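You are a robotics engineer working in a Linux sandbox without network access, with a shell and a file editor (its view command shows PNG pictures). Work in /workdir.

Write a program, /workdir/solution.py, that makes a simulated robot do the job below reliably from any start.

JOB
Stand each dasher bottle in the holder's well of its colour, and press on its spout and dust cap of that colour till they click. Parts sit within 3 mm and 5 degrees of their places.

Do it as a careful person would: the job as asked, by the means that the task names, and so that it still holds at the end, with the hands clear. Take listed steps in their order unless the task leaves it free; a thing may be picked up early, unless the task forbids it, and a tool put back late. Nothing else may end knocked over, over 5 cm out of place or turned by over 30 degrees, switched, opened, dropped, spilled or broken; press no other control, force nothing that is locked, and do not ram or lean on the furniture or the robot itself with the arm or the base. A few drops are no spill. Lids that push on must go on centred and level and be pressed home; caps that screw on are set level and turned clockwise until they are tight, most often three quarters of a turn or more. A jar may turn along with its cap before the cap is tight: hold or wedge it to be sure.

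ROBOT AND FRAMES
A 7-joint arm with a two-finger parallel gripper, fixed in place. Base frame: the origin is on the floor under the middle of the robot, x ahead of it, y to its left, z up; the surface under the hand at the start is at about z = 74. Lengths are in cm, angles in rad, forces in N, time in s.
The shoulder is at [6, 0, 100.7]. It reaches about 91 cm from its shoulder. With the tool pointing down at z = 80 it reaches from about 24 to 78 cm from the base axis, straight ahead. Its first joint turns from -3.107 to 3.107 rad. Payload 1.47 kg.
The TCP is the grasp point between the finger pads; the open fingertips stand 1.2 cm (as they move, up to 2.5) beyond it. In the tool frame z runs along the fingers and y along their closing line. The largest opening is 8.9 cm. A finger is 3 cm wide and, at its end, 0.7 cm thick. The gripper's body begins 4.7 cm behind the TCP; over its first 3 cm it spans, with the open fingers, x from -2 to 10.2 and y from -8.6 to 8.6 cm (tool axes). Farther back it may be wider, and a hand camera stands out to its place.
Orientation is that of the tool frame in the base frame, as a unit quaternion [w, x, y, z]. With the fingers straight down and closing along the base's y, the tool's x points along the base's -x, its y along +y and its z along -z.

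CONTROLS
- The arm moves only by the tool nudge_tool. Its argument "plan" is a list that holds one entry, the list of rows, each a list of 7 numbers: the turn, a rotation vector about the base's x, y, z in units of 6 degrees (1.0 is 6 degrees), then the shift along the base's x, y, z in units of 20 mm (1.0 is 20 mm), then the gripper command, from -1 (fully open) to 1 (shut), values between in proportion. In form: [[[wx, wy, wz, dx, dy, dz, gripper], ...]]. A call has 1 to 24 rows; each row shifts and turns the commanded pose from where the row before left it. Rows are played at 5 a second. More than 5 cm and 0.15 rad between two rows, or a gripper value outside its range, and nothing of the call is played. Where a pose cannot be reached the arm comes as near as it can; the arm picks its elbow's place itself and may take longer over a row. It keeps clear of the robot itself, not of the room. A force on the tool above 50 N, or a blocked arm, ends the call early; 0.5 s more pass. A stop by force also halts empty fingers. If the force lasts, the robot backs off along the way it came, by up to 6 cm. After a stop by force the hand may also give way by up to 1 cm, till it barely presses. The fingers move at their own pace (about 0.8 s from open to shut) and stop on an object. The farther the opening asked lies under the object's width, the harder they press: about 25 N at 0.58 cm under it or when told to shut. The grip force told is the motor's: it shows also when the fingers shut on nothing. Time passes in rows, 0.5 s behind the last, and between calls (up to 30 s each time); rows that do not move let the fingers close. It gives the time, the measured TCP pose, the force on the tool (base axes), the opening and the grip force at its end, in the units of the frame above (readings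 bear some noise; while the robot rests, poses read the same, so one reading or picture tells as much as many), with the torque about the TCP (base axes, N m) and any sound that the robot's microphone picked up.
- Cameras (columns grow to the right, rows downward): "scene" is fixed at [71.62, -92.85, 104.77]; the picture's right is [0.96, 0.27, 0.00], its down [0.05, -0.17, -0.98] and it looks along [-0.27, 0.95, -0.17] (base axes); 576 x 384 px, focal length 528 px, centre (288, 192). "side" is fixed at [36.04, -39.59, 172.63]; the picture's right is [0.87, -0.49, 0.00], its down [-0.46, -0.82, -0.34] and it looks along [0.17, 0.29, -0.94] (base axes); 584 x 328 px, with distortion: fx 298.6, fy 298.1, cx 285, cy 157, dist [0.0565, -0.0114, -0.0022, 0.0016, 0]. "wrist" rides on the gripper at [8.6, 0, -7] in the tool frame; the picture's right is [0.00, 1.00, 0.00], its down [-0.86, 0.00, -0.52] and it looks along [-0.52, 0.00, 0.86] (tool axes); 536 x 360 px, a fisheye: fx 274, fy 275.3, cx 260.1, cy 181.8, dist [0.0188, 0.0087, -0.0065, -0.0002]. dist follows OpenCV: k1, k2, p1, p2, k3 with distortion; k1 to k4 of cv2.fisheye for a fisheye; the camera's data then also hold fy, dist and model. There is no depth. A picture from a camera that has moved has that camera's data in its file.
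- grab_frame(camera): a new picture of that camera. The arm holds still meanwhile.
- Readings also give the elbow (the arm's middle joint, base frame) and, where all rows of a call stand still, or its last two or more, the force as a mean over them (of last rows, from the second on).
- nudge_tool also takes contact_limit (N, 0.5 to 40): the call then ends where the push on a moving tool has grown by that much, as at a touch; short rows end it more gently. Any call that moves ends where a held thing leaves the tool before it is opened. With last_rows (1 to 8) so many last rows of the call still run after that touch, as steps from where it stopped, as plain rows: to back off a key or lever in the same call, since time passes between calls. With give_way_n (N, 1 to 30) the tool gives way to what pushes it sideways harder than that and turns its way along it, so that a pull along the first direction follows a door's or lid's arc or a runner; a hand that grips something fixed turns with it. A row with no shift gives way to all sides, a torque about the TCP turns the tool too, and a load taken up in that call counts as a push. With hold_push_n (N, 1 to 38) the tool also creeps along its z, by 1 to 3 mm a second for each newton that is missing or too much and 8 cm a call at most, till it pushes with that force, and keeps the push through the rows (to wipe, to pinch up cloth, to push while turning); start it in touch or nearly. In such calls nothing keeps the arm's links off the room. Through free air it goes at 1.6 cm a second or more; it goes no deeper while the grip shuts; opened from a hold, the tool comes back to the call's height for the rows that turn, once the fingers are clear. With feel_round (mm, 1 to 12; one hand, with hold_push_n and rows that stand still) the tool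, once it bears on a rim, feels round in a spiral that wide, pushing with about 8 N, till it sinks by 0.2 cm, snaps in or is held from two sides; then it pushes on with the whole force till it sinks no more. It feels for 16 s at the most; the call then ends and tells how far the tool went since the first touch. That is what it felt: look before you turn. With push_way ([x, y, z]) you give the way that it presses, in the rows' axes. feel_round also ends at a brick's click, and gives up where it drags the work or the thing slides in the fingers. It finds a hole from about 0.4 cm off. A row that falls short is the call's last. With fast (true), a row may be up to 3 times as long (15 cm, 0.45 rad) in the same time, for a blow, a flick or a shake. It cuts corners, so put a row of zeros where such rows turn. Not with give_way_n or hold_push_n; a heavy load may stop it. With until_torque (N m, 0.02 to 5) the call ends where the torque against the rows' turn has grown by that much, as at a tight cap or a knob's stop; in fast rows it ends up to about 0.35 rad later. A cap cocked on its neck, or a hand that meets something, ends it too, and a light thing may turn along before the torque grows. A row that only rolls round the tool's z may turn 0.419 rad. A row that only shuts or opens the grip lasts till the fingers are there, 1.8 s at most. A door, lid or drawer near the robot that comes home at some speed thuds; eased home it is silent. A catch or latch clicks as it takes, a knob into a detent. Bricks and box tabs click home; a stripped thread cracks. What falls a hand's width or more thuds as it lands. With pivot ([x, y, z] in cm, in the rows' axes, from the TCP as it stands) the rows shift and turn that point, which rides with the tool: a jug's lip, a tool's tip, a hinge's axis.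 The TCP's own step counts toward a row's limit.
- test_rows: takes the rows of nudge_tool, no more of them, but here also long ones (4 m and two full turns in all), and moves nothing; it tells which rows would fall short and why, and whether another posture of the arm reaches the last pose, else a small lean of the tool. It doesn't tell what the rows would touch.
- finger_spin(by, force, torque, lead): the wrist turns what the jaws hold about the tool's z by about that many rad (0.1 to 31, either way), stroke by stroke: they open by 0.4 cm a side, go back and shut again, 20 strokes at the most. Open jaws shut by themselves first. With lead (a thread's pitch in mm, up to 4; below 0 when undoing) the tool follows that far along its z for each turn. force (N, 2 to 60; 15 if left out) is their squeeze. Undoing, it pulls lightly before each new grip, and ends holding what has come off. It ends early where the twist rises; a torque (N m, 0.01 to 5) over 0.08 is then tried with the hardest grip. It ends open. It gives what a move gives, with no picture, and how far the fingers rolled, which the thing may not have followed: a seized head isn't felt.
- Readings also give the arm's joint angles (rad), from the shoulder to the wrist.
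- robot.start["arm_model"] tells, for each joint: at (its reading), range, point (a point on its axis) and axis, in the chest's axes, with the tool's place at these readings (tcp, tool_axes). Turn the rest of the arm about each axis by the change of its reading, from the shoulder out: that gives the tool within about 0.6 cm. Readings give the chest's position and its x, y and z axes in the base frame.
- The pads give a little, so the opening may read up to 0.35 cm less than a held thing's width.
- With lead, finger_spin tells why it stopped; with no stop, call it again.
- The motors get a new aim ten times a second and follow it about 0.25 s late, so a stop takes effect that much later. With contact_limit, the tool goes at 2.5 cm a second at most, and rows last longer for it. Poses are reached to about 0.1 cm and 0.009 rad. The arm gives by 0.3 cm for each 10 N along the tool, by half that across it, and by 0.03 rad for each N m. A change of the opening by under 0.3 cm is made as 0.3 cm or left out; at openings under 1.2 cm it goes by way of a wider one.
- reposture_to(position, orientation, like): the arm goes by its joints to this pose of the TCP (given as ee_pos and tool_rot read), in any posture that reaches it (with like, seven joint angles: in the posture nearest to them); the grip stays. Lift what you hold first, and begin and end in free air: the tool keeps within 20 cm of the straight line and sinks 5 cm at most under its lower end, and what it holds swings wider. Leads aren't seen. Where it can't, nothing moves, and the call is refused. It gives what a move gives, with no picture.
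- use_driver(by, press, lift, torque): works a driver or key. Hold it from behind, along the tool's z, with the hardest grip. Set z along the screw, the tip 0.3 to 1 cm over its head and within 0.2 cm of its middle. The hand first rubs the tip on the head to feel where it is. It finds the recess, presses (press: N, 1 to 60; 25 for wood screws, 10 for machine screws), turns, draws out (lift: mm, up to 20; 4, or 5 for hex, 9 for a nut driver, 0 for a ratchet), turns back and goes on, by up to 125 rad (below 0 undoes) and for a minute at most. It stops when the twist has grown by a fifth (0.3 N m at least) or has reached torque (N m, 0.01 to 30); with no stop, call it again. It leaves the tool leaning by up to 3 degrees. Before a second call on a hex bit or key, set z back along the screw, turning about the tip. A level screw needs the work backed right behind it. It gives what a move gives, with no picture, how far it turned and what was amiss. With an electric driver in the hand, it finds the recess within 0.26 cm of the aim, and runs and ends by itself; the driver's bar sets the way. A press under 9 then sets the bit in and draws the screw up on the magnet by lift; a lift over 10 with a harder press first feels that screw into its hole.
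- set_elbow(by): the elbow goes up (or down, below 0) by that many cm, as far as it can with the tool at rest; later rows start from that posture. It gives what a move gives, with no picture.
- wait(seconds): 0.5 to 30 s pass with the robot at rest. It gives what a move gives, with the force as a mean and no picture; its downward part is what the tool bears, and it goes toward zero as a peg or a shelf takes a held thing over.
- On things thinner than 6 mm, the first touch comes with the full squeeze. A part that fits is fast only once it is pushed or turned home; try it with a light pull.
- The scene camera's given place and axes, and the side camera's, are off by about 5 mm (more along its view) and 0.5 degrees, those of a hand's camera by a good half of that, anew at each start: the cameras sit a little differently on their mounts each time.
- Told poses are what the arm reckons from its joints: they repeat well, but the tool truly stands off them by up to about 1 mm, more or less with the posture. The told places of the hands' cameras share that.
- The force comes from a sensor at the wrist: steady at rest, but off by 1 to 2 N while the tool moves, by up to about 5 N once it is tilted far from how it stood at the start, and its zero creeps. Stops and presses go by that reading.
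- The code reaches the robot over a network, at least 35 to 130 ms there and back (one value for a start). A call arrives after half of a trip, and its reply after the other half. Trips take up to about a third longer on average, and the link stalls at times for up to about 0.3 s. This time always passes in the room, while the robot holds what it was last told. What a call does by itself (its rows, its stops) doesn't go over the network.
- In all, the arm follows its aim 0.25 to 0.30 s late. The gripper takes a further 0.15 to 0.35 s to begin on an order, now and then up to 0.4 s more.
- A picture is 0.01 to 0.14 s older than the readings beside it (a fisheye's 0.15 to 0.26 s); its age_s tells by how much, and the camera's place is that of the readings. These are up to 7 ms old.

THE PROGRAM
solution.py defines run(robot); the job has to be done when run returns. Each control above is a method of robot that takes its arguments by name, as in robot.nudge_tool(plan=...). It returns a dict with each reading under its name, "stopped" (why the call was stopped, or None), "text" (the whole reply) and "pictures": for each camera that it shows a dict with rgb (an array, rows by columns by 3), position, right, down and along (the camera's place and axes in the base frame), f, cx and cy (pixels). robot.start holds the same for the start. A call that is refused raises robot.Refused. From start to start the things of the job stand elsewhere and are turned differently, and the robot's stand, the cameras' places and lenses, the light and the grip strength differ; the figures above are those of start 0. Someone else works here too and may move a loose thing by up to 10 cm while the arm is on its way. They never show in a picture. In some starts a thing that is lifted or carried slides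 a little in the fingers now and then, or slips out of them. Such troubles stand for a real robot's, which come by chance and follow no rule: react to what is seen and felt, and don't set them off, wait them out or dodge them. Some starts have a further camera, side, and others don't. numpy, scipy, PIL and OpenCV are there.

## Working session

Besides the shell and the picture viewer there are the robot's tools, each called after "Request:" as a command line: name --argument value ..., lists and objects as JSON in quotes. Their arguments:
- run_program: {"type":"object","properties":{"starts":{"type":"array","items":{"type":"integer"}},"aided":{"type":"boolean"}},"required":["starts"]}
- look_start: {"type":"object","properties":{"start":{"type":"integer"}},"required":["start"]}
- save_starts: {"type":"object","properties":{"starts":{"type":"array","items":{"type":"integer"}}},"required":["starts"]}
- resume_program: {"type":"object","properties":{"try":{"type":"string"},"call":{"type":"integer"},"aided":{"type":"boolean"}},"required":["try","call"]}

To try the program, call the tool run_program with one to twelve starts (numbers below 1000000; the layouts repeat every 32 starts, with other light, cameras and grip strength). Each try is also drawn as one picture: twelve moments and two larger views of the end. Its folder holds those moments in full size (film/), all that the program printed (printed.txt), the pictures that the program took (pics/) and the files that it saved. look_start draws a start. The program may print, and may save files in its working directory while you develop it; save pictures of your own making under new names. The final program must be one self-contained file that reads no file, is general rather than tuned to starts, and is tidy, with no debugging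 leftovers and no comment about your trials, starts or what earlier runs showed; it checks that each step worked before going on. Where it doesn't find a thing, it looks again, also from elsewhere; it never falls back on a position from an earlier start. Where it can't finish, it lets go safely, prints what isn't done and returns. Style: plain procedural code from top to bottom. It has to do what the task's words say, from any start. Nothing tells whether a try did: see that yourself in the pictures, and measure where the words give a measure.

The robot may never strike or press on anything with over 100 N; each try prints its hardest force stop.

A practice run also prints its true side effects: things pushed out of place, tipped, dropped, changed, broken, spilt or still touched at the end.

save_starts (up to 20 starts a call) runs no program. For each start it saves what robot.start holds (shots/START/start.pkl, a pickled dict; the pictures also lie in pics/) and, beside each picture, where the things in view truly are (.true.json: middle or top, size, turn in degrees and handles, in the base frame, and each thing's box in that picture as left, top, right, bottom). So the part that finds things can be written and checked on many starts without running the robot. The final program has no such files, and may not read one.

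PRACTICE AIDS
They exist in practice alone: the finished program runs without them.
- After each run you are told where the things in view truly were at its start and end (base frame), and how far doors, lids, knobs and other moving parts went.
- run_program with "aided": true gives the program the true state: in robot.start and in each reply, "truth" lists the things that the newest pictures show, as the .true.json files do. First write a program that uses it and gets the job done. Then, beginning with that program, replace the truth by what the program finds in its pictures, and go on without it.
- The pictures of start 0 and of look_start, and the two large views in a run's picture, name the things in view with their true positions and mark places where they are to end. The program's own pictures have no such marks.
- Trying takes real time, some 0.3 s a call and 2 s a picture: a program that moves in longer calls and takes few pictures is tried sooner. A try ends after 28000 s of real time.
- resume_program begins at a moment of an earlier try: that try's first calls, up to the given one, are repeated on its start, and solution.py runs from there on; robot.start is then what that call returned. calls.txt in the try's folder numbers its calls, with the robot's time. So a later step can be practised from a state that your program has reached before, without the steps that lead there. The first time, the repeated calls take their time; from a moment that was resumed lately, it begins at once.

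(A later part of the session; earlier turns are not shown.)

```bash
cd /workdir && cat src/p4.py src/p5.py src/dev.py src/x1.py
```

```text
# ---------------------------------------------------------------- finding the things

def outline(kind, base, axis, pic):
    """Points of a thing's silhouette, their outward normals in the picture, and what each is made of."""
    first = unit(np.cross(axis, base - pic.position + 1e-6))
    across = np.stack([first, np.cross(first, axis)])
    parts, hulls = [], []
    for h0, h1, r0, r1, stuff in SECTIONS[kind]:
        slope, eye = (r1 - r0) / (h1 - h0), pic.position - base - h0 * axis
        angles = np.linspace(0, 2 * np.pi, int(16 + 12 * r0), endpoint=False)
        spokes = np.stack([np.cos(angles), np.sin(angles)], 1) @ across
        grazing = r0 + slope * (eye @ axis)
        ends = [base + h0 * axis + r0 * spokes, base + h1 * axis + r1 * spokes]
        rims = [(spokes @ eye > grazing) != (eye @ axis < 0), (spokes @ eye > grazing) != (eye @ axis > h1 - h0)]
        points = [end[rim] for end, rim in zip(ends, rims)]
        tangents = [(spokes @ across[::-1].T * [1, -1] @ across)[rim] for rim in rims]
        if abs(grazing) < norm(across @ eye):
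            t = np.linspace(0.1, 0.9, int(2 + 3 * (h1 - h0)))[:, None]
            for angle in bearing(across @ eye) + np.array([1, -1]) * np.arccos(grazing / norm(across @ eye)):
                spoke = np.array([np.cos(angle), np.sin(angle)]) @ across
                points.append(base + (h0 + t * (h1 - h0)) * axis + (r0 + t * (r1 - r0)) * spoke)
                tangents.append(0 * t + axis + slope * spoke)
        points, tangents = np.concatenate(points), np.concatenate(tangents)
        pixels = project(pic, points)
        normals = unit(project(pic, points + 0.01 * tangents) - pixels)[:, ::-1] * [1, -1]
        normals *= np.sign(((pixels - project(pic, base + (h0 + h1) / 2 * axis)) * normals).sum(1))[:, None]
        parts.append((points, normals, np.full(len(points), stuff), pixels + 0.7 * normals))
        hulls.append(cv2.convexHull(np.float32(project(pic, np.concatenate(ends))))[:, 0] if stuff <= GLASS else None)
    shown = []
    for i, (points, normals, stuff, beside) in enumerate(parts):
        keep = np.ones(len(points), bool)
        for hull in (h for j, h in enumerate(hulls) if j != i and h is not None):
            side, to = np.roll(hull, -1, 0) - hull, beside[:, None] - hull
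            keep &= (side[:, 0] * to[..., 1] < side[:, 1] * to[..., 0]).any(1)
        shown.append((points[keep], normals[keep], stuff[keep]))
    return [np.concatenate(column) for column in zip(*shown)]


def box_corners(box):
    return box.centre + (np.indices((2, 2, 2)).reshape(3, 8).T * 2 - 1) * box.half @ box.frame.T


def unhidden(job, pic, thing, spot=None):
    """The mask of a picture without what would be taken for the thing or, if it is at `spot`, stand before it."""
    mask = pic.free.copy()
    rim = well_floor(job, thing.colour) + 2.6 * UP + 2.8 * rot_z(np.arange(25) * np.pi / 12)[:, :, 0]
    for a, b in zip(rim, rim[1:]):
        paint(mask, pic, np.stack([c + s * (c - rim[1:].mean(0)) for c in (a, b) for s in (-0.12, 0.12)]), 0, 3)
    for other in located(job, but=thing):
        if spot is None:
            before = other.kind == "bottle"
        else:
            before = thing is not job.held and norm((middle(other) - pic.position)[:2]) < norm((spot - pic.position)[:2])
        if before or other.colour == thing.colour:
            for section in thing_points(other.kind, other.base, other.axis).reshape(-1, 24, 3):
                paint(mask, pic, section, 0, 5)
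    for box in job.fittings.values() if spot is not None else ():
        here, nearer = box_distance(box, np.stack([spot, spot + 0.1 * unit((pic.position - spot) * [1, 1, 0])]))
        if nearer < here - 0.01 and 0.3 < here < 6:
            paint(mask, pic, box_corners(box), 0, 3)
    return mask


def fit(thing, base, axis, views, spread, frame=np.eye(3), reaches=(5, 3, 2, 1.5)):
    """Fits a thing's outline to the edges in the views (pictures with their masks).

    `spread` tells how far it may shift along and turn about the axes of `frame`. The result has the place,
    the share of the outline that lies on an edge (match) and the share that is in view (shown).
    """
    arm, firmness = MIDDLE[thing.kind], np.append(spread, [0.1, 0.1] / np.sqrt(len(views))) ** -2.0
    centre, first_axis, change = base + arm * axis, axis, np.zeros(8)
    for reach in np.repeat(reaches, 2):
        rows = []
        for pic, mask in views:
            points, normals, stuff = outline(thing.kind, base, axis, pic)
            pixels = project(pic, points)
            by_colour, by_shade = (edge_offsets(pic.maps[name], pixels, normals, reach) for name in (thing.colour, "dark"))
            offset, size = np.where(stuff == PLASTIC, by_colour, by_shade)
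            ways = np.concatenate([frame.T[:, None] + 0 * points, np.cross(frame.T[:, None], points - base - arm * axis)])
            slopes = ((project(pic, points + 0.01 * ways) - pixels) * normals).sum(2) * 100
            rows.append([*slopes, stuff == PLASTIC, stuff != PLASTIC, offset, ramp(size, 0.08, 0.4),
                         np.where(stuff == STEEL, 0.25, 1), sample(mask, pixels[None])[0] > 0.99])
        *slopes, offsets, sharp, worth, seen = np.concatenate(rows, 1)
        slopes, step, change[6:] = np.transpose(slopes), np.zeros(8), 0
        for _ in range(4):
            w = sharp * worth * seen / (1 + ((offsets - slopes @ step) / (0.4 * reach)) ** 2) ** 2
            step = np.linalg.solve(slopes.T @ (slopes * w[:, None]) + np.diag(firmness), slopes.T @ (w * offsets) - change * firmness)
        change = change + step
        axis = rot_about(frame @ change[3:6]) @ first_axis
        base = centre + frame @ change[:3] - arm * axis
    match = (sharp * worth * seen) @ np.exp(-0.5 * ((offsets - slopes @ step) / 0.9) ** 2) / (worth @ seen + 10)
    return SimpleNamespace(kind=thing.kind, base=base, axis=axis, match=match, shown=worth @ seen / worth.sum())


def seat(job, thing):
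    """Where a thing's base belongs, or None while what it goes on is not in its place."""
    if thing.kind == "bottle":
        return well_floor(job, thing.colour)
    below = job.things[job.things.index(thing) - len(COLOURS)]
    return below.base + SEAT_HEIGHT[thing.kind] * UP if below.home else None


def lying(kind, spot, heading):
    """Base and axis of a thing that lies with its middle over `spot`."""
    axis = (rot_z(heading) @ rot_y(LYING_DIP[kind]))[:, 0]
    return spot + LYING_HEIGHT[kind] * UP - MIDDLE[kind] * axis, axis


def rest_places(job, kind, spot):
    """Ways in which a thing may rest with its middle over `spot`: pairs of base and axis."""
    ground = sunk = TABLE
    for name, box in job.fittings.items():
        if name != "board" and box_distance(box, np.append(spot[:2], box.centre[2])) < -0.5:
            ground, sunk = box.centre[2] + box.half[2], TABLE + WELL_FLOOR
    places = [(np.append(spot[:2], z), UP) for z in {ground, sunk}]
    if kind == "dust cap":
        places.append((np.append(spot[:2], ground + LENGTH[kind]), -UP))
    return places + [lying(kind, np.append(spot[:2], ground), heading) for heading in np.arange(12) * np.pi / 6]


def stands(thing):
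    return abs(thing.axis[2]) > 0.8


def slide_spread(axis):
    """The spread of a thing that may slide and turn on its support."""
    return [1, 1, 0.01, 0.001, 0.001, 0.001 if abs(axis[2]) > 0.9 else 0.5]


def colour_spots(job, thing, pics, layers, size):
    """Places at which the pictures agree on seeing the thing's colour, at any of the groups of heights in `layers`."""
    views = [(pic, unhidden(job, pic, thing)) for pic in pics]
    grid = plan_grid(by_holder(job, 8, 4, 0), rot_z(job.place[3]), (40, 34), 0.3)
    maps = [np.mean([plan_view(views, thing.colour, grid + height * UP) for height in layer], 0) for layer in layers]
    strength = np.max([cv2.GaussianBlur(m, (0, 0), size) for m in maps], 0) * (box_distance(job.fittings["board"], grid) > 0.5)
    spots = []
    while len(spots) < 4 and strength.max() > 0.2:
        spots.append(grid.reshape(-1, 3)[strength.argmax()])
        strength[norm(grid - spots[-1]) < 1 + 0.8 * size] = 0
    return spots


def best_fit(job, thing, spot, pics):
    """The way of resting over `spot` that suits the pictures best."""
    def merit(f):
        return f.match - 0.08 * (stands(f) != (thing.kind == "bottle" or over_fitting))

    places = rest_places(job, thing.kind, spot)
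    spot = places[-1][0] + MIDDLE[thing.kind] * places[-1][1]
    over_fitting = spot[2] > TABLE + 2.5
    views = [(pic, unhidden(job, pic, thing, spot)) for pic in pics]
    views.sort(key=lambda v: norm(v[0].position - spot) - 50 * sample(v[1], project(v[0], spot[None, None]))[0, 0])
    fits = sorted((fit(thing, base, axis, views[:2], slide_spread(axis), reaches=(4, 2)) for base, axis in places), key=merit)
    level = max((fit(thing, f.base, f.axis, views, slide_spread(f.axis), reaches=(3, 2, 1.5)) for f in fits[-4:]), key=merit)
    if len(pics) > 1 and distance(job, thing_points(thing.kind, level.base, level.axis), located(job, but=thing)).min() < 0.3:
        propped = fit(thing, level.base, level.axis, views, [1, 1, 0.5, 0.2, 0.2, 0.3])
        if propped.match > level.match + 0.12 and middle(propped)[2] > middle(level)[2] - 0.2:
            return propped
    return level


def find_things(job, pics):
    """Finds all things that are not in their places yet: the bottles first, as they hide the rest."""
    loose = [t for t in job.things if not t.home]
    for thing in loose:
        thing.base = None
    for thing in (t for t in loose if t.kind == "bottle"):
        fits = [best_fit(job, thing, spot, pics) for layer in ((1, 3, 5, 7), (2.2,))
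                for spot in colour_spots(job, thing, pics, [layer], 4)[:2]]
        best = max(fits, key=lambda f: f.match + 0.15 * stands(f), default=None)
        if best and best.match > LEAST_MATCH["bottle"]:
            thing.base, thing.axis, thing.match = best.base, best.axis, best.match
    for colour in COLOURS:
        parts = [t for t in loose if t.colour == colour and t.kind != "bottle"]
        spots = colour_spots(job, parts[0], pics, [(1.1,), (2.4,), (3.6,), (4.8,)], 1.6) if parts else []
        choices = [[None] + [f for f in (best_fit(job, part, spot, pics) for spot in spots) if f.match > LEAST_MATCH[part.kind]]
                   for part in parts]
        apart = [pair for pair in product(*choices) if len(pair) < 2 or None in pair or norm(middle(pair[0]) - middle(pair[1])) > 1.4]
        for part, best in zip(parts, max(apart, key=lambda pair: sum(f.match - 0.3 for f in pair if f))):
            if best:
                part.base, part.axis, part.match = best.base, best.axis, best.match


def refit(job, thing, pic, reaches=(5, 3, 2, 1.5)):
    """Fits a thing to one picture, from where it is thought to be. A lying cap is tried both ways round."""
    views = [(pic, unhidden(job, pic, thing, middle(thing)))]
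    places = [(thing.base, thing.axis)]
    if thing.kind == "dust cap" and not stands(thing):
        other = thing.axis * [-1, -1, 1]
        places.append((middle(thing) - MIDDLE[thing.kind] * other, other))
    fits = [fit(thing, base, axis, views, slide_spread(axis), reaches=reaches) for base, axis in places]
    return fits[-1] if fits[-1].match > fits[0].match + 0.1 else fits[0]


# ---------------------------------------------------------------- planning

@lru_cache(maxsize=None)
def holds(kind):
    """Ways to hold a thing: its base, its axis and its side that faces the hand, all in the tool frame.

    Those that `fit` can bring it to its place; the others only serve to move it. `cost` ranks them.
    """
    found = []
    for (slant, height, width), flip in product(GRIPS[kind], (1, -1)):
        s, c = np.sin(np.radians(slant)), np.cos(np.radians(slant))
        axis, side = np.array([flip * s, 0, -c]), np.array([-flip * c, 0, -s])
        short = 1.5 * abs(c) - GRIP_DEPTH[kind] if slant > 45 else 0
        found.append(SimpleNamespace(base=fingertip(width) * UP - height * axis - short * side, axis=axis, side=side, width=width,
                                     fits=flip > 0 and slant <= 75 and width > 1, ends=False,
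                                     cost=(min(slant / 100, abs(slant - 60) / 30) if slant <= 75 else 0.3) + (width < 1)))
    for lean, across, flip in product(np.radians([0, 15, -15, 30, -30, 40, -40]), (0, 0.9, -0.9), (1, -1)):
        inside = (GRIP_DEPTH[kind] - 1.5 * abs(np.sin(lean)) - across * np.sin(lean)) / np.cos(lean)
        if kind != "bottle" and inside > 0.25:
            found.append(SimpleNamespace(base=np.array([across, -flip * LENGTH[kind] / 2, fingertip(LENGTH[kind]) - inside]),
                                         axis=np.array([0.0, flip, 0]), side=np.array([np.sin(lean), 0, -np.cos(lean)]),
                                         width=LENGTH[kind], fits=False, ends=True, cost=0.8 + abs(across) / 3 + (kind == "spout")))
    return found


def frame_of(axis, side):
    third = unit(np.cross(axis, side))
    return np.stack([axis, np.cross(third, axis), third], 1)


def pose_for(hold, base, axis, side):
    """The pose at which a thing held so has that base and axis, with the hand on that side and the fingers off the table."""
    rot = frame_of(axis, side) @ frame_of(hold.axis, hold.side).T
    tips = hand_points(hold.width)[0][:20] @ rot.T
    position = base - rot @ hold.base
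    return position + max(0, TABLE + 0.2 - (position + tips)[:, 2].min()) * UP, rot


def sides_of(axis, count):
    return rot_z(np.arange(count) * 2 * np.pi / count)[:, :, 0] if abs(axis[2]) > 0.8 else [UP]


def room(job, pose, opening, things):
    """How much room the hand has at a pose beyond the gaps that it is to keep; below zero it does not fit."""
    points, keep = hand_points(opening)
    points = pose[0] + points @ pose[1].T
    return (distance(job, points, things) - keep).min() if (points[:, 2] - keep).min() > TABLE else -1


def effort(job, pose, opening, things):
    """The cost of coming down to a pose and working there, or infinity if that cannot be done."""
    gap = room(job, pose, opening, things)
    above = posture(raised(pose, 12)) if gap > 0 else None
    below = posture(pose, above) if above is not None else None
    if below is None or norm(below - above) > 1 or arm_gap(job, np.stack([above, below])) < 1.5:
        return np.inf
    return max(strain(above), strain(below)) + 3 * ramp(gap, 1.0, 0) ** 2


def ways_to_take(job, thing, things, fitting=False):
    """For each hold, the best way to come to it among the other `things`; the easiest first."""
    ways = []
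    for hold in holds(thing.kind):
        if (fitting and not hold.fits) or (hold.ends and stands(thing)) or (thing.axis[2] < 0.8 and hold.axis[2] < -0.8):
            continue
        options = []
        for side, spare in product(sides_of(thing.axis, 12), (1.8, 0.9)):
            cost = effort(job, pose_for(hold, thing.base, thing.axis, side), hold.width + spare, things)
            cost += hold.cost + 0.7 * (spare < 1) + 2 * sum(h is hold and s @ side > 0.7 for h, s in thing.failed)
            options.append(SimpleNamespace(hold=hold, side=side, opening=hold.width + spare, cost=cost))
        ways.append(min(options, key=lambda way: way.cost))
    return sorted((way for way in ways if way.cost < np.inf), key=lambda way: way.cost)


def best_side(job, thing, hold, base, things, shun=()):
    """Cost and side of the easiest way to stand a held thing with its base at `base`."""
    return min(((effort(job, pose_for(hold, base, UP, side), hold.width + 1.4, things) + sum(side @ s > 0.9 for s in shun), side)
                for side in sides_of(UP, 24)), key=lambda pair: pair[0])


def neighbours(job, thing):
    """The things that the hand has to keep clear of while it fits this one."""
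    return [t for t in located(job, but=thing) if not (t.home and t.colour == thing.colour)]


def plan_fitting(job, thing):
    """A way to take a thing with which it can be brought to its place in one go."""
    ways = ways_to_take(job, thing, neighbours(job, thing), fitting=True)
    for way in ways:
        way.cost += best_side(job, thing, way.hold, seat(job, thing), neighbours(job, thing))[0]
        way.spot = None
    return min((way for way in ways if way.cost < np.inf), key=lambda way: way.cost, default=None)


def finished_bottles(job):
    """The room that the bottles take once they stand in their wells with spouts and caps on."""
    return [SimpleNamespace(kind=kind, base=well_floor(job, colour) + height * UP, axis=UP)
            for colour in COLOURS for kind, height in (("bottle", 0), ("spout", 8.9), ("dust cap", 11.9))]


def plan_spot(job, thing, hold, upright):
    """A free spot on the table at which a thing held so can be set down, and from which it is easy to fit."""
    others = located(job, but=thing)
    later = others + finished_bottles(job)
    free = distance(job, job.spots + UP, others)
    spots = job.spots[np.argsort(abs(norm(job.spots - SHOULDER) - 58) / 8 - np.minimum(free, 6))[:25]]
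    next_hold = min((h for h in holds(thing.kind) if h.fits and (h.axis[2] < -0.8) == upright), key=lambda h: h.cost)
    best = None
    for count, spot in enumerate(spots):
        for heading in np.arange(12) * np.pi / 6:
            base, axis, side = (spot, UP, rot_z(heading)[:, 0]) if upright else (*lying(thing.kind, spot, heading), UP)
            if distance(job, thing_points(thing.kind, base, axis), others).min() < 1:
                continue
            cost = effort(job, pose_for(next_hold, base, axis, side), next_hold.width + 3, later) + count / 20
            if cost < (best.cost if best else np.inf):
                cost += effort(job, pose_for(hold, base, axis, side), hold.width + 1.4, others)
            if cost < (best.cost if best else np.inf):
                best = SimpleNamespace(base=base, axis=axis, side=side, cost=cost)
        if best and best.cost < 0.6 + count / 10:
            break
    return best


def plan_shifting(job, thing):
    """A way to take a thing and a better spot to set it down at."""
    for way in ways_to_take(job, thing, located(job, but=thing))[:4]:
        way.spot = plan_spot(job, thing, way.hold, upright=thing.axis[2] > 0.8 or thing.kind == "bottle")
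        if way.spot:
            return way
    return None


import pickle, time, builtins
np.set_printoptions(precision=2, suppress=True, linewidth=200)
DEV = SimpleNamespace(log=[], truth={}, job=None, t0=time.time(), calls=0)
def dbg(*a):
    a = [round(float(x), 2) if isinstance(x, (float, np.floating)) else x for x in a]
    t = DEV.job.reading.get('time') if DEV.job is not None and hasattr(DEV.job, 'reading') else 0
    with open('out.txt', 'a') as f: builtins.print(f'[{DEV.calls}|{t:.0f}]', *a, file=f)
class Spy:
    def __init__(s, r): s.r = r; s.Refused = r.Refused; s.start = r.start; s.keep(r.start)
    def keep(s, out):
        if 'truth' in out: DEV.truth.update({t['name']: t for t in out['truth']})
    def __getattr__(s, name):
        def call(**kw):
            DEV.calls += 1
            out = getattr(s.r, name)(**kw); s.keep(out); job = DEV.job
            if name == 'grab_frame':
                cam = kw['camera']
                DEV.log.append(dict(frame=out['pictures'][cam], pose=job.pose, opening=job.reading['opening'], truth=out.get('truth'), call=DEV.calls, cam=cam, correction=job.correction.copy()))
                dbg('PIC', len(DEV.log) - 1)
            elif name != 'wait' or out.get('heard'):
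                odd = {k: out[k] for k in out if k not in ('text', 'truth', 'pictures', 'chest position', 'chest axes', 'elbow', 'joint angles', "joints allow a turn about the tool's z of", 'time', 'tool_rot', 'ft_torque', 'mean force', 'ee_pos', 'wrist_force', 'opening', 'finger_force') and out[k] is not None}
                dbg('   .', name[:5], {k: v for k, v in kw.items() if k not in ('plan', 'position', 'orientation', 'like')} or '', out['ee_pos'], 'F', out['wrist_force'], 'w', out['opening'], out['finger_force'], odd or '')
            return out
        return call
def dump(): pickle.dump(DEV.log, open('log.pkl', 'wb'))
def run(robot):
    job = SimpleNamespace(robot=Spy(robot), fittings={}, things=[], held=None, clicked=False, grip=-1.0, correction=np.zeros(6), floor=TABLE + 30)
    DEV.job = job
    note(job, robot.start); job.aim = job.pose
    move(job, (np.array([*job.aim[0][:2], 114.0]), job.aim[1]))
    if not find_holder(job):
        print('no holder'); dump(); return
    n = len(DEV.log)
    job.floor = TABLE + 14
    f = rot_z(job.place[3]) @ rot_about([-BOARD_LEAN, 0, 0])
    job.fittings['board'] = SimpleNamespace(centre=by_holder(job, 0, 23, 0) + f @ [0, 5, 15], frame=f, half=np.array([30, 5, 15.5]))
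    pics = survey(job)
    for l in DEV.log[n:]: l['tag'] = 'survey'
    place, job.correction, count = fit_rings(pics, job.place, job.correction)
    dbg('rings', place, job.correction[:3], np.degrees(job.correction[3:]), count)
    set_holder(job, place)
    names = [k for k in DEV.truth if 'spout' in k[-5:] or 'cap' in k or k.endswith('bottle')]
    for k in sorted(names, key=lambda k: bearing(DEV.truth[k]['centre'])):
        c = np.array(DEV.truth[k]['centre'])
        if look_from(job, np.array([c[0], c[1], TABLE + 30]), c): DEV.log[-1]['tag'] = k
    dump()
```

```bash
cd /workdir && cat d.py a5.py all2.sh a2.py; ls runs; ls /tmp/job*.pkl; cat mont.py show.sh
```

```text
import numpy as np, pickle, glob, cv2, sys, time
from types import SimpleNamespace
from mont import mont
def module(*parts):
    import types
    m=types.ModuleType('s'); m.__dict__['dbg']=lambda *a:None
    for p in parts: exec(compile(open(f'/workdir/src/{p}.py').read(),f'src/{p}.py','exec'),m.__dict__)
    return m
np.set_printoptions(precision=2,suppress=True,linewidth=200)
SET=[0,1,3,4,8,10,11,12,14,15,17,18]
def logof(i): return pickle.load(open(glob.glob(f'/workdir/runs/00[89]_start{i}/log.pkl')[0],'rb'))
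def newjob(s):
    return SimpleNamespace(fittings={},held=None,correction=np.zeros(6),things=[SimpleNamespace(kind=k,colour=c,base=None,axis=None,home=False,tries=0,failed=[]) for k in s.SECTIONS for c in s.COLOURS])
def setup(s,i,L=None):
    L=L or logof(i)
    up=lambda l,c=np.zeros(6): s.unpack(l['frame'],l['pose'],l['opening'],c)
    job=newjob(s)
    m,place=s.spot_row([up(l) for l in L[:2]],s.COLOURS,s.plan_grid(np.array([35,10,77.6]),np.eye(3),(60,80),0.4),2.8,6.8)
    sv=[up(l) for l in L[2:7]]
    job.place,job.correction=s.fit_rings(sv,place,job.correction)
    job.fittings['holder']=s.standing_box(job.place,s.HOLDER_HALF)
    T={}
    for l in L: T.update({t['name']:t for t in l['truth'] or []})
    return job,sv,{l['tag']:up(l,job.correction) for l in L if l.get('tag') not in (None,'survey')},T
def tname(t): return f"{t.colour} {'dasher bottle' if t.kind=='bottle' else t.kind}"
def centre(s,f): return f.base+f.axis*s.LENGTH[f.kind]/2
def board(s,job,v=23):
    f=s.rot_z(job.place[3])@s.rot_about([-s.BOARD_LEAN,0,0])
    job.fittings['board']=SimpleNamespace(centre=s.by_holder(job,0,v,0)+f@[0,15,15],frame=f,half=np.array([40,15,15.5]))
    job.fittings['block']=SimpleNamespace(centre=s.by_holder(job,0,-9.3,1.3),frame=s.rot_z(job.place[3]),half=s.BLOCK_HALF)
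def draw(s,pic,f,half=None,mask=None,size=240):
    P,n,t=s.outline(f.kind,f.base,f.axis,pic); uv=s.project(pic,P)
    c=((uv.max(0)+uv.min(0))/2).astype(int); half=half or int(np.ptp(uv,axis=0).max()*0.65+4)
    z=size/2/half
    M=np.array([[z,0,size/2-c[0]*z],[0,z,size/2-c[1]*z]])
    src=pic.rgb[:,:,::-1].copy()
    if mask is not None: src=np.uint8(src*(0.6+0.4*mask[...,None])+(1-mask[...,None])*[50,50,0])
    im=cv2.warpAffine(src,M,(size,size),flags=cv2.INTER_CUBIC)
    for q,k in zip(uv,t): cv2.circle(im,tuple((M@[*q,1]).round().astype(int)),1,(255,255,255) if k<2 else (0,255,255),-1)
    return im
from d import *
s=module('p1','p2','p3','p4','p5')
def show(w):
    if w is None: return '---'
    h=w.hold
    sl=np.degrees(np.arctan2(h.axis[0],-h.axis[2])).round()
    return (f"E{np.degrees(np.arctan2(h.side[0],-h.side[2])):.0f}" if h.ends else f"{sl:.0f}{'t' if h.width<1 else ''}")+('n' if w.opening-h.width<1 else '')+f":{w.cost:.1f}"
for i in map(int,sys.argv[1:]):
    job,T=pickle.load(open(f'/tmp/job{i}.pkl','rb')); t0=time.time()
    now=[show((s.ways_to_take(job,t,s.located(job,but=t))+[None])[0]) for t in job.things]
    out=[]
    for k,t in enumerate(job.things):
        inwell=t.kind!='bottle' and min(np.linalg.norm((t.base-s.well_floor(job,c))[:2]) for c in s.COLOURS)<2.5
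        w=None if inwell else s.plan_fitting(job,t); txt=show(w)
        if w is None or w.cost>4:
            v=s.plan_shifting(job,t); txt+=' S '+show(v)+(f'+{v.spot.cost:.1f}' if v else '')+' now '+now[k]
        out.append(txt); t.base,t.axis,t.home=s.seat(job,t),s.UP,True
    for j in range(3): print(f'{i:2d}',list(s.SECTIONS)[j][:3],' | '.join(out[5*j:5*j+5]), round(time.time()-t0) if j==0 else '')
(OMP_NUM_THREADS=1 python3 $1 0 1 3 4 8 10 > /tmp/o1 &  OMP_NUM_THREADS=1 python3 $1 11 12 14 15 17 18 > /tmp/o2; wait); cat /tmp/o1 /tmp/o2 | sort -k2,2 -s
from d import *
s=module('p1','p2','p3','p4')
for i in map(int,sys.argv[1:]):
    job,pics,close,T=setup(s,i); t0=time.time()
    ms=[]; s.dbg=lambda *a: ms.append(a[1])
    s.find_block(job,pics); s.find_board(job,pics); s.find_table(job,pics); t1=time.time()
    F=s.rot_z(job.place[3]); o=s.by_holder(job,0,0,0); bd=job.fittings['board']; foot=bd.centre-bd.frame@[0,15,10]
    sp=(job.spots-o)@F
    print(i,'info block',round(float(ms[0]),2),(job.fittings['block'].centre-T['spout block']['centre'])[:2],round(np.degrees(s.bearing(job.fittings['block'].frame[:,0]))-T['spout block']['yaw']),'foot',((foot-o)@F)[:2],((np.array(T['dasher bottle leaflet']['centre'])-foot)@s.rot_z(s.bearing(bd.frame[:,0])))[1].round(1),round(np.degrees(s.bearing(bd.frame[:,0]))-T['dasher bottle leaflet']['yaw']),'spots',sp.min(0)[:2],sp.max(0)[:2],round(t1-t0,1))
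    s.find_things(job,pics)
    line={}
    for th in job.things:
        tc=np.array(T[tname(th)]['centre'])
        if th.base is None: txt='MISSING'
        else:
            txt=f"{th.match:.2f} e{np.linalg.norm(centre(s,th)-tc):.2f}"
            if tname(th) in close:
                f=s.refit(job,th,close[tname(th)]); txt+=f" c{f.match:.2f} e{np.linalg.norm(centre(s,f)-tc):.2f}{'FLIP' if f.axis@th.axis<0 else ''}"
        line.setdefault(th.kind,[]).append(f"{txt.replace('0.','.'):18s}")
    for k,v in line.items(): print(f'{i:2d}',k[:3],'|'.join(v))
    pickle.dump((job,T),open(f'/tmp/job{i}.pkl','wb'))
003_start0
004_start0
004_start1
004_start3
004_start4
005_start0
006_start0
007_start0
008_start0
008_start12
009_start1
009_start10
009_start11
009_start14
009_start15
009_start17
009_start18
009_start3
009_start4
009_start8
/tmp/job0.pkl
/tmp/job1.pkl
/tmp/job10.pkl
/tmp/job11.pkl
/tmp/job12.pkl
/tmp/job14.pkl
/tmp/job15.pkl
/tmp/job17.pkl
/tmp/job18.pkl
/tmp/job3.pkl
/tmp/job4.pkl
/tmp/job8.pkl
import sys,cv2,numpy as np
def mont(files,cols,out,scale=1.0,labels=None):
    ims=[cv2.imread(f) if isinstance(f,str) else f for f in files]
    h=max(i.shape[0] for i in ims); w=max(i.shape[1] for i in ims)
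    rows=(len(ims)+cols-1)//cols
    M=np.zeros((rows*h,cols*w,3),np.uint8)
    for k,i in enumerate(ims):
        i=i.copy()
        if labels: cv2.putText(i,str(labels[k]),(5,18),0,0.6,(0,255,255),2)
        M[k//cols*h:k//cols*h+i.shape[0],k%cols*w:k%cols*w+i.shape[1]]=i
    if scale!=1: M=cv2.resize(M,None,fx=scale,fy=scale,interpolation=cv2.INTER_CUBIC if scale>1 else cv2.INTER_AREA)
    cv2.imwrite(out,M)
if __name__=='__main__':
    mont(sys.argv[4:],int(sys.argv[2]),sys.argv[1],float(sys.argv[3]),[f.split('/')[-1][:-4] for f in sys.argv[4:]])
d=${1:-$(ls -d /workdir/runs/* | tail -1)}
sed -e 's/wrist_force/F/; s/ft_torque/T/; s/finger_force/ff/; s/tool_rot=[^]]*]//; s/ee_pos=//; s/time=[0-9.]* //; s/mean force=[^]]*]//; s/the commanded pose now lies on the row.s line, as far along as the tool got//; s/the force on the tool changed by as much as was asked/CONTACT/' $d/out.txt | grep -v '^WAIT'
```

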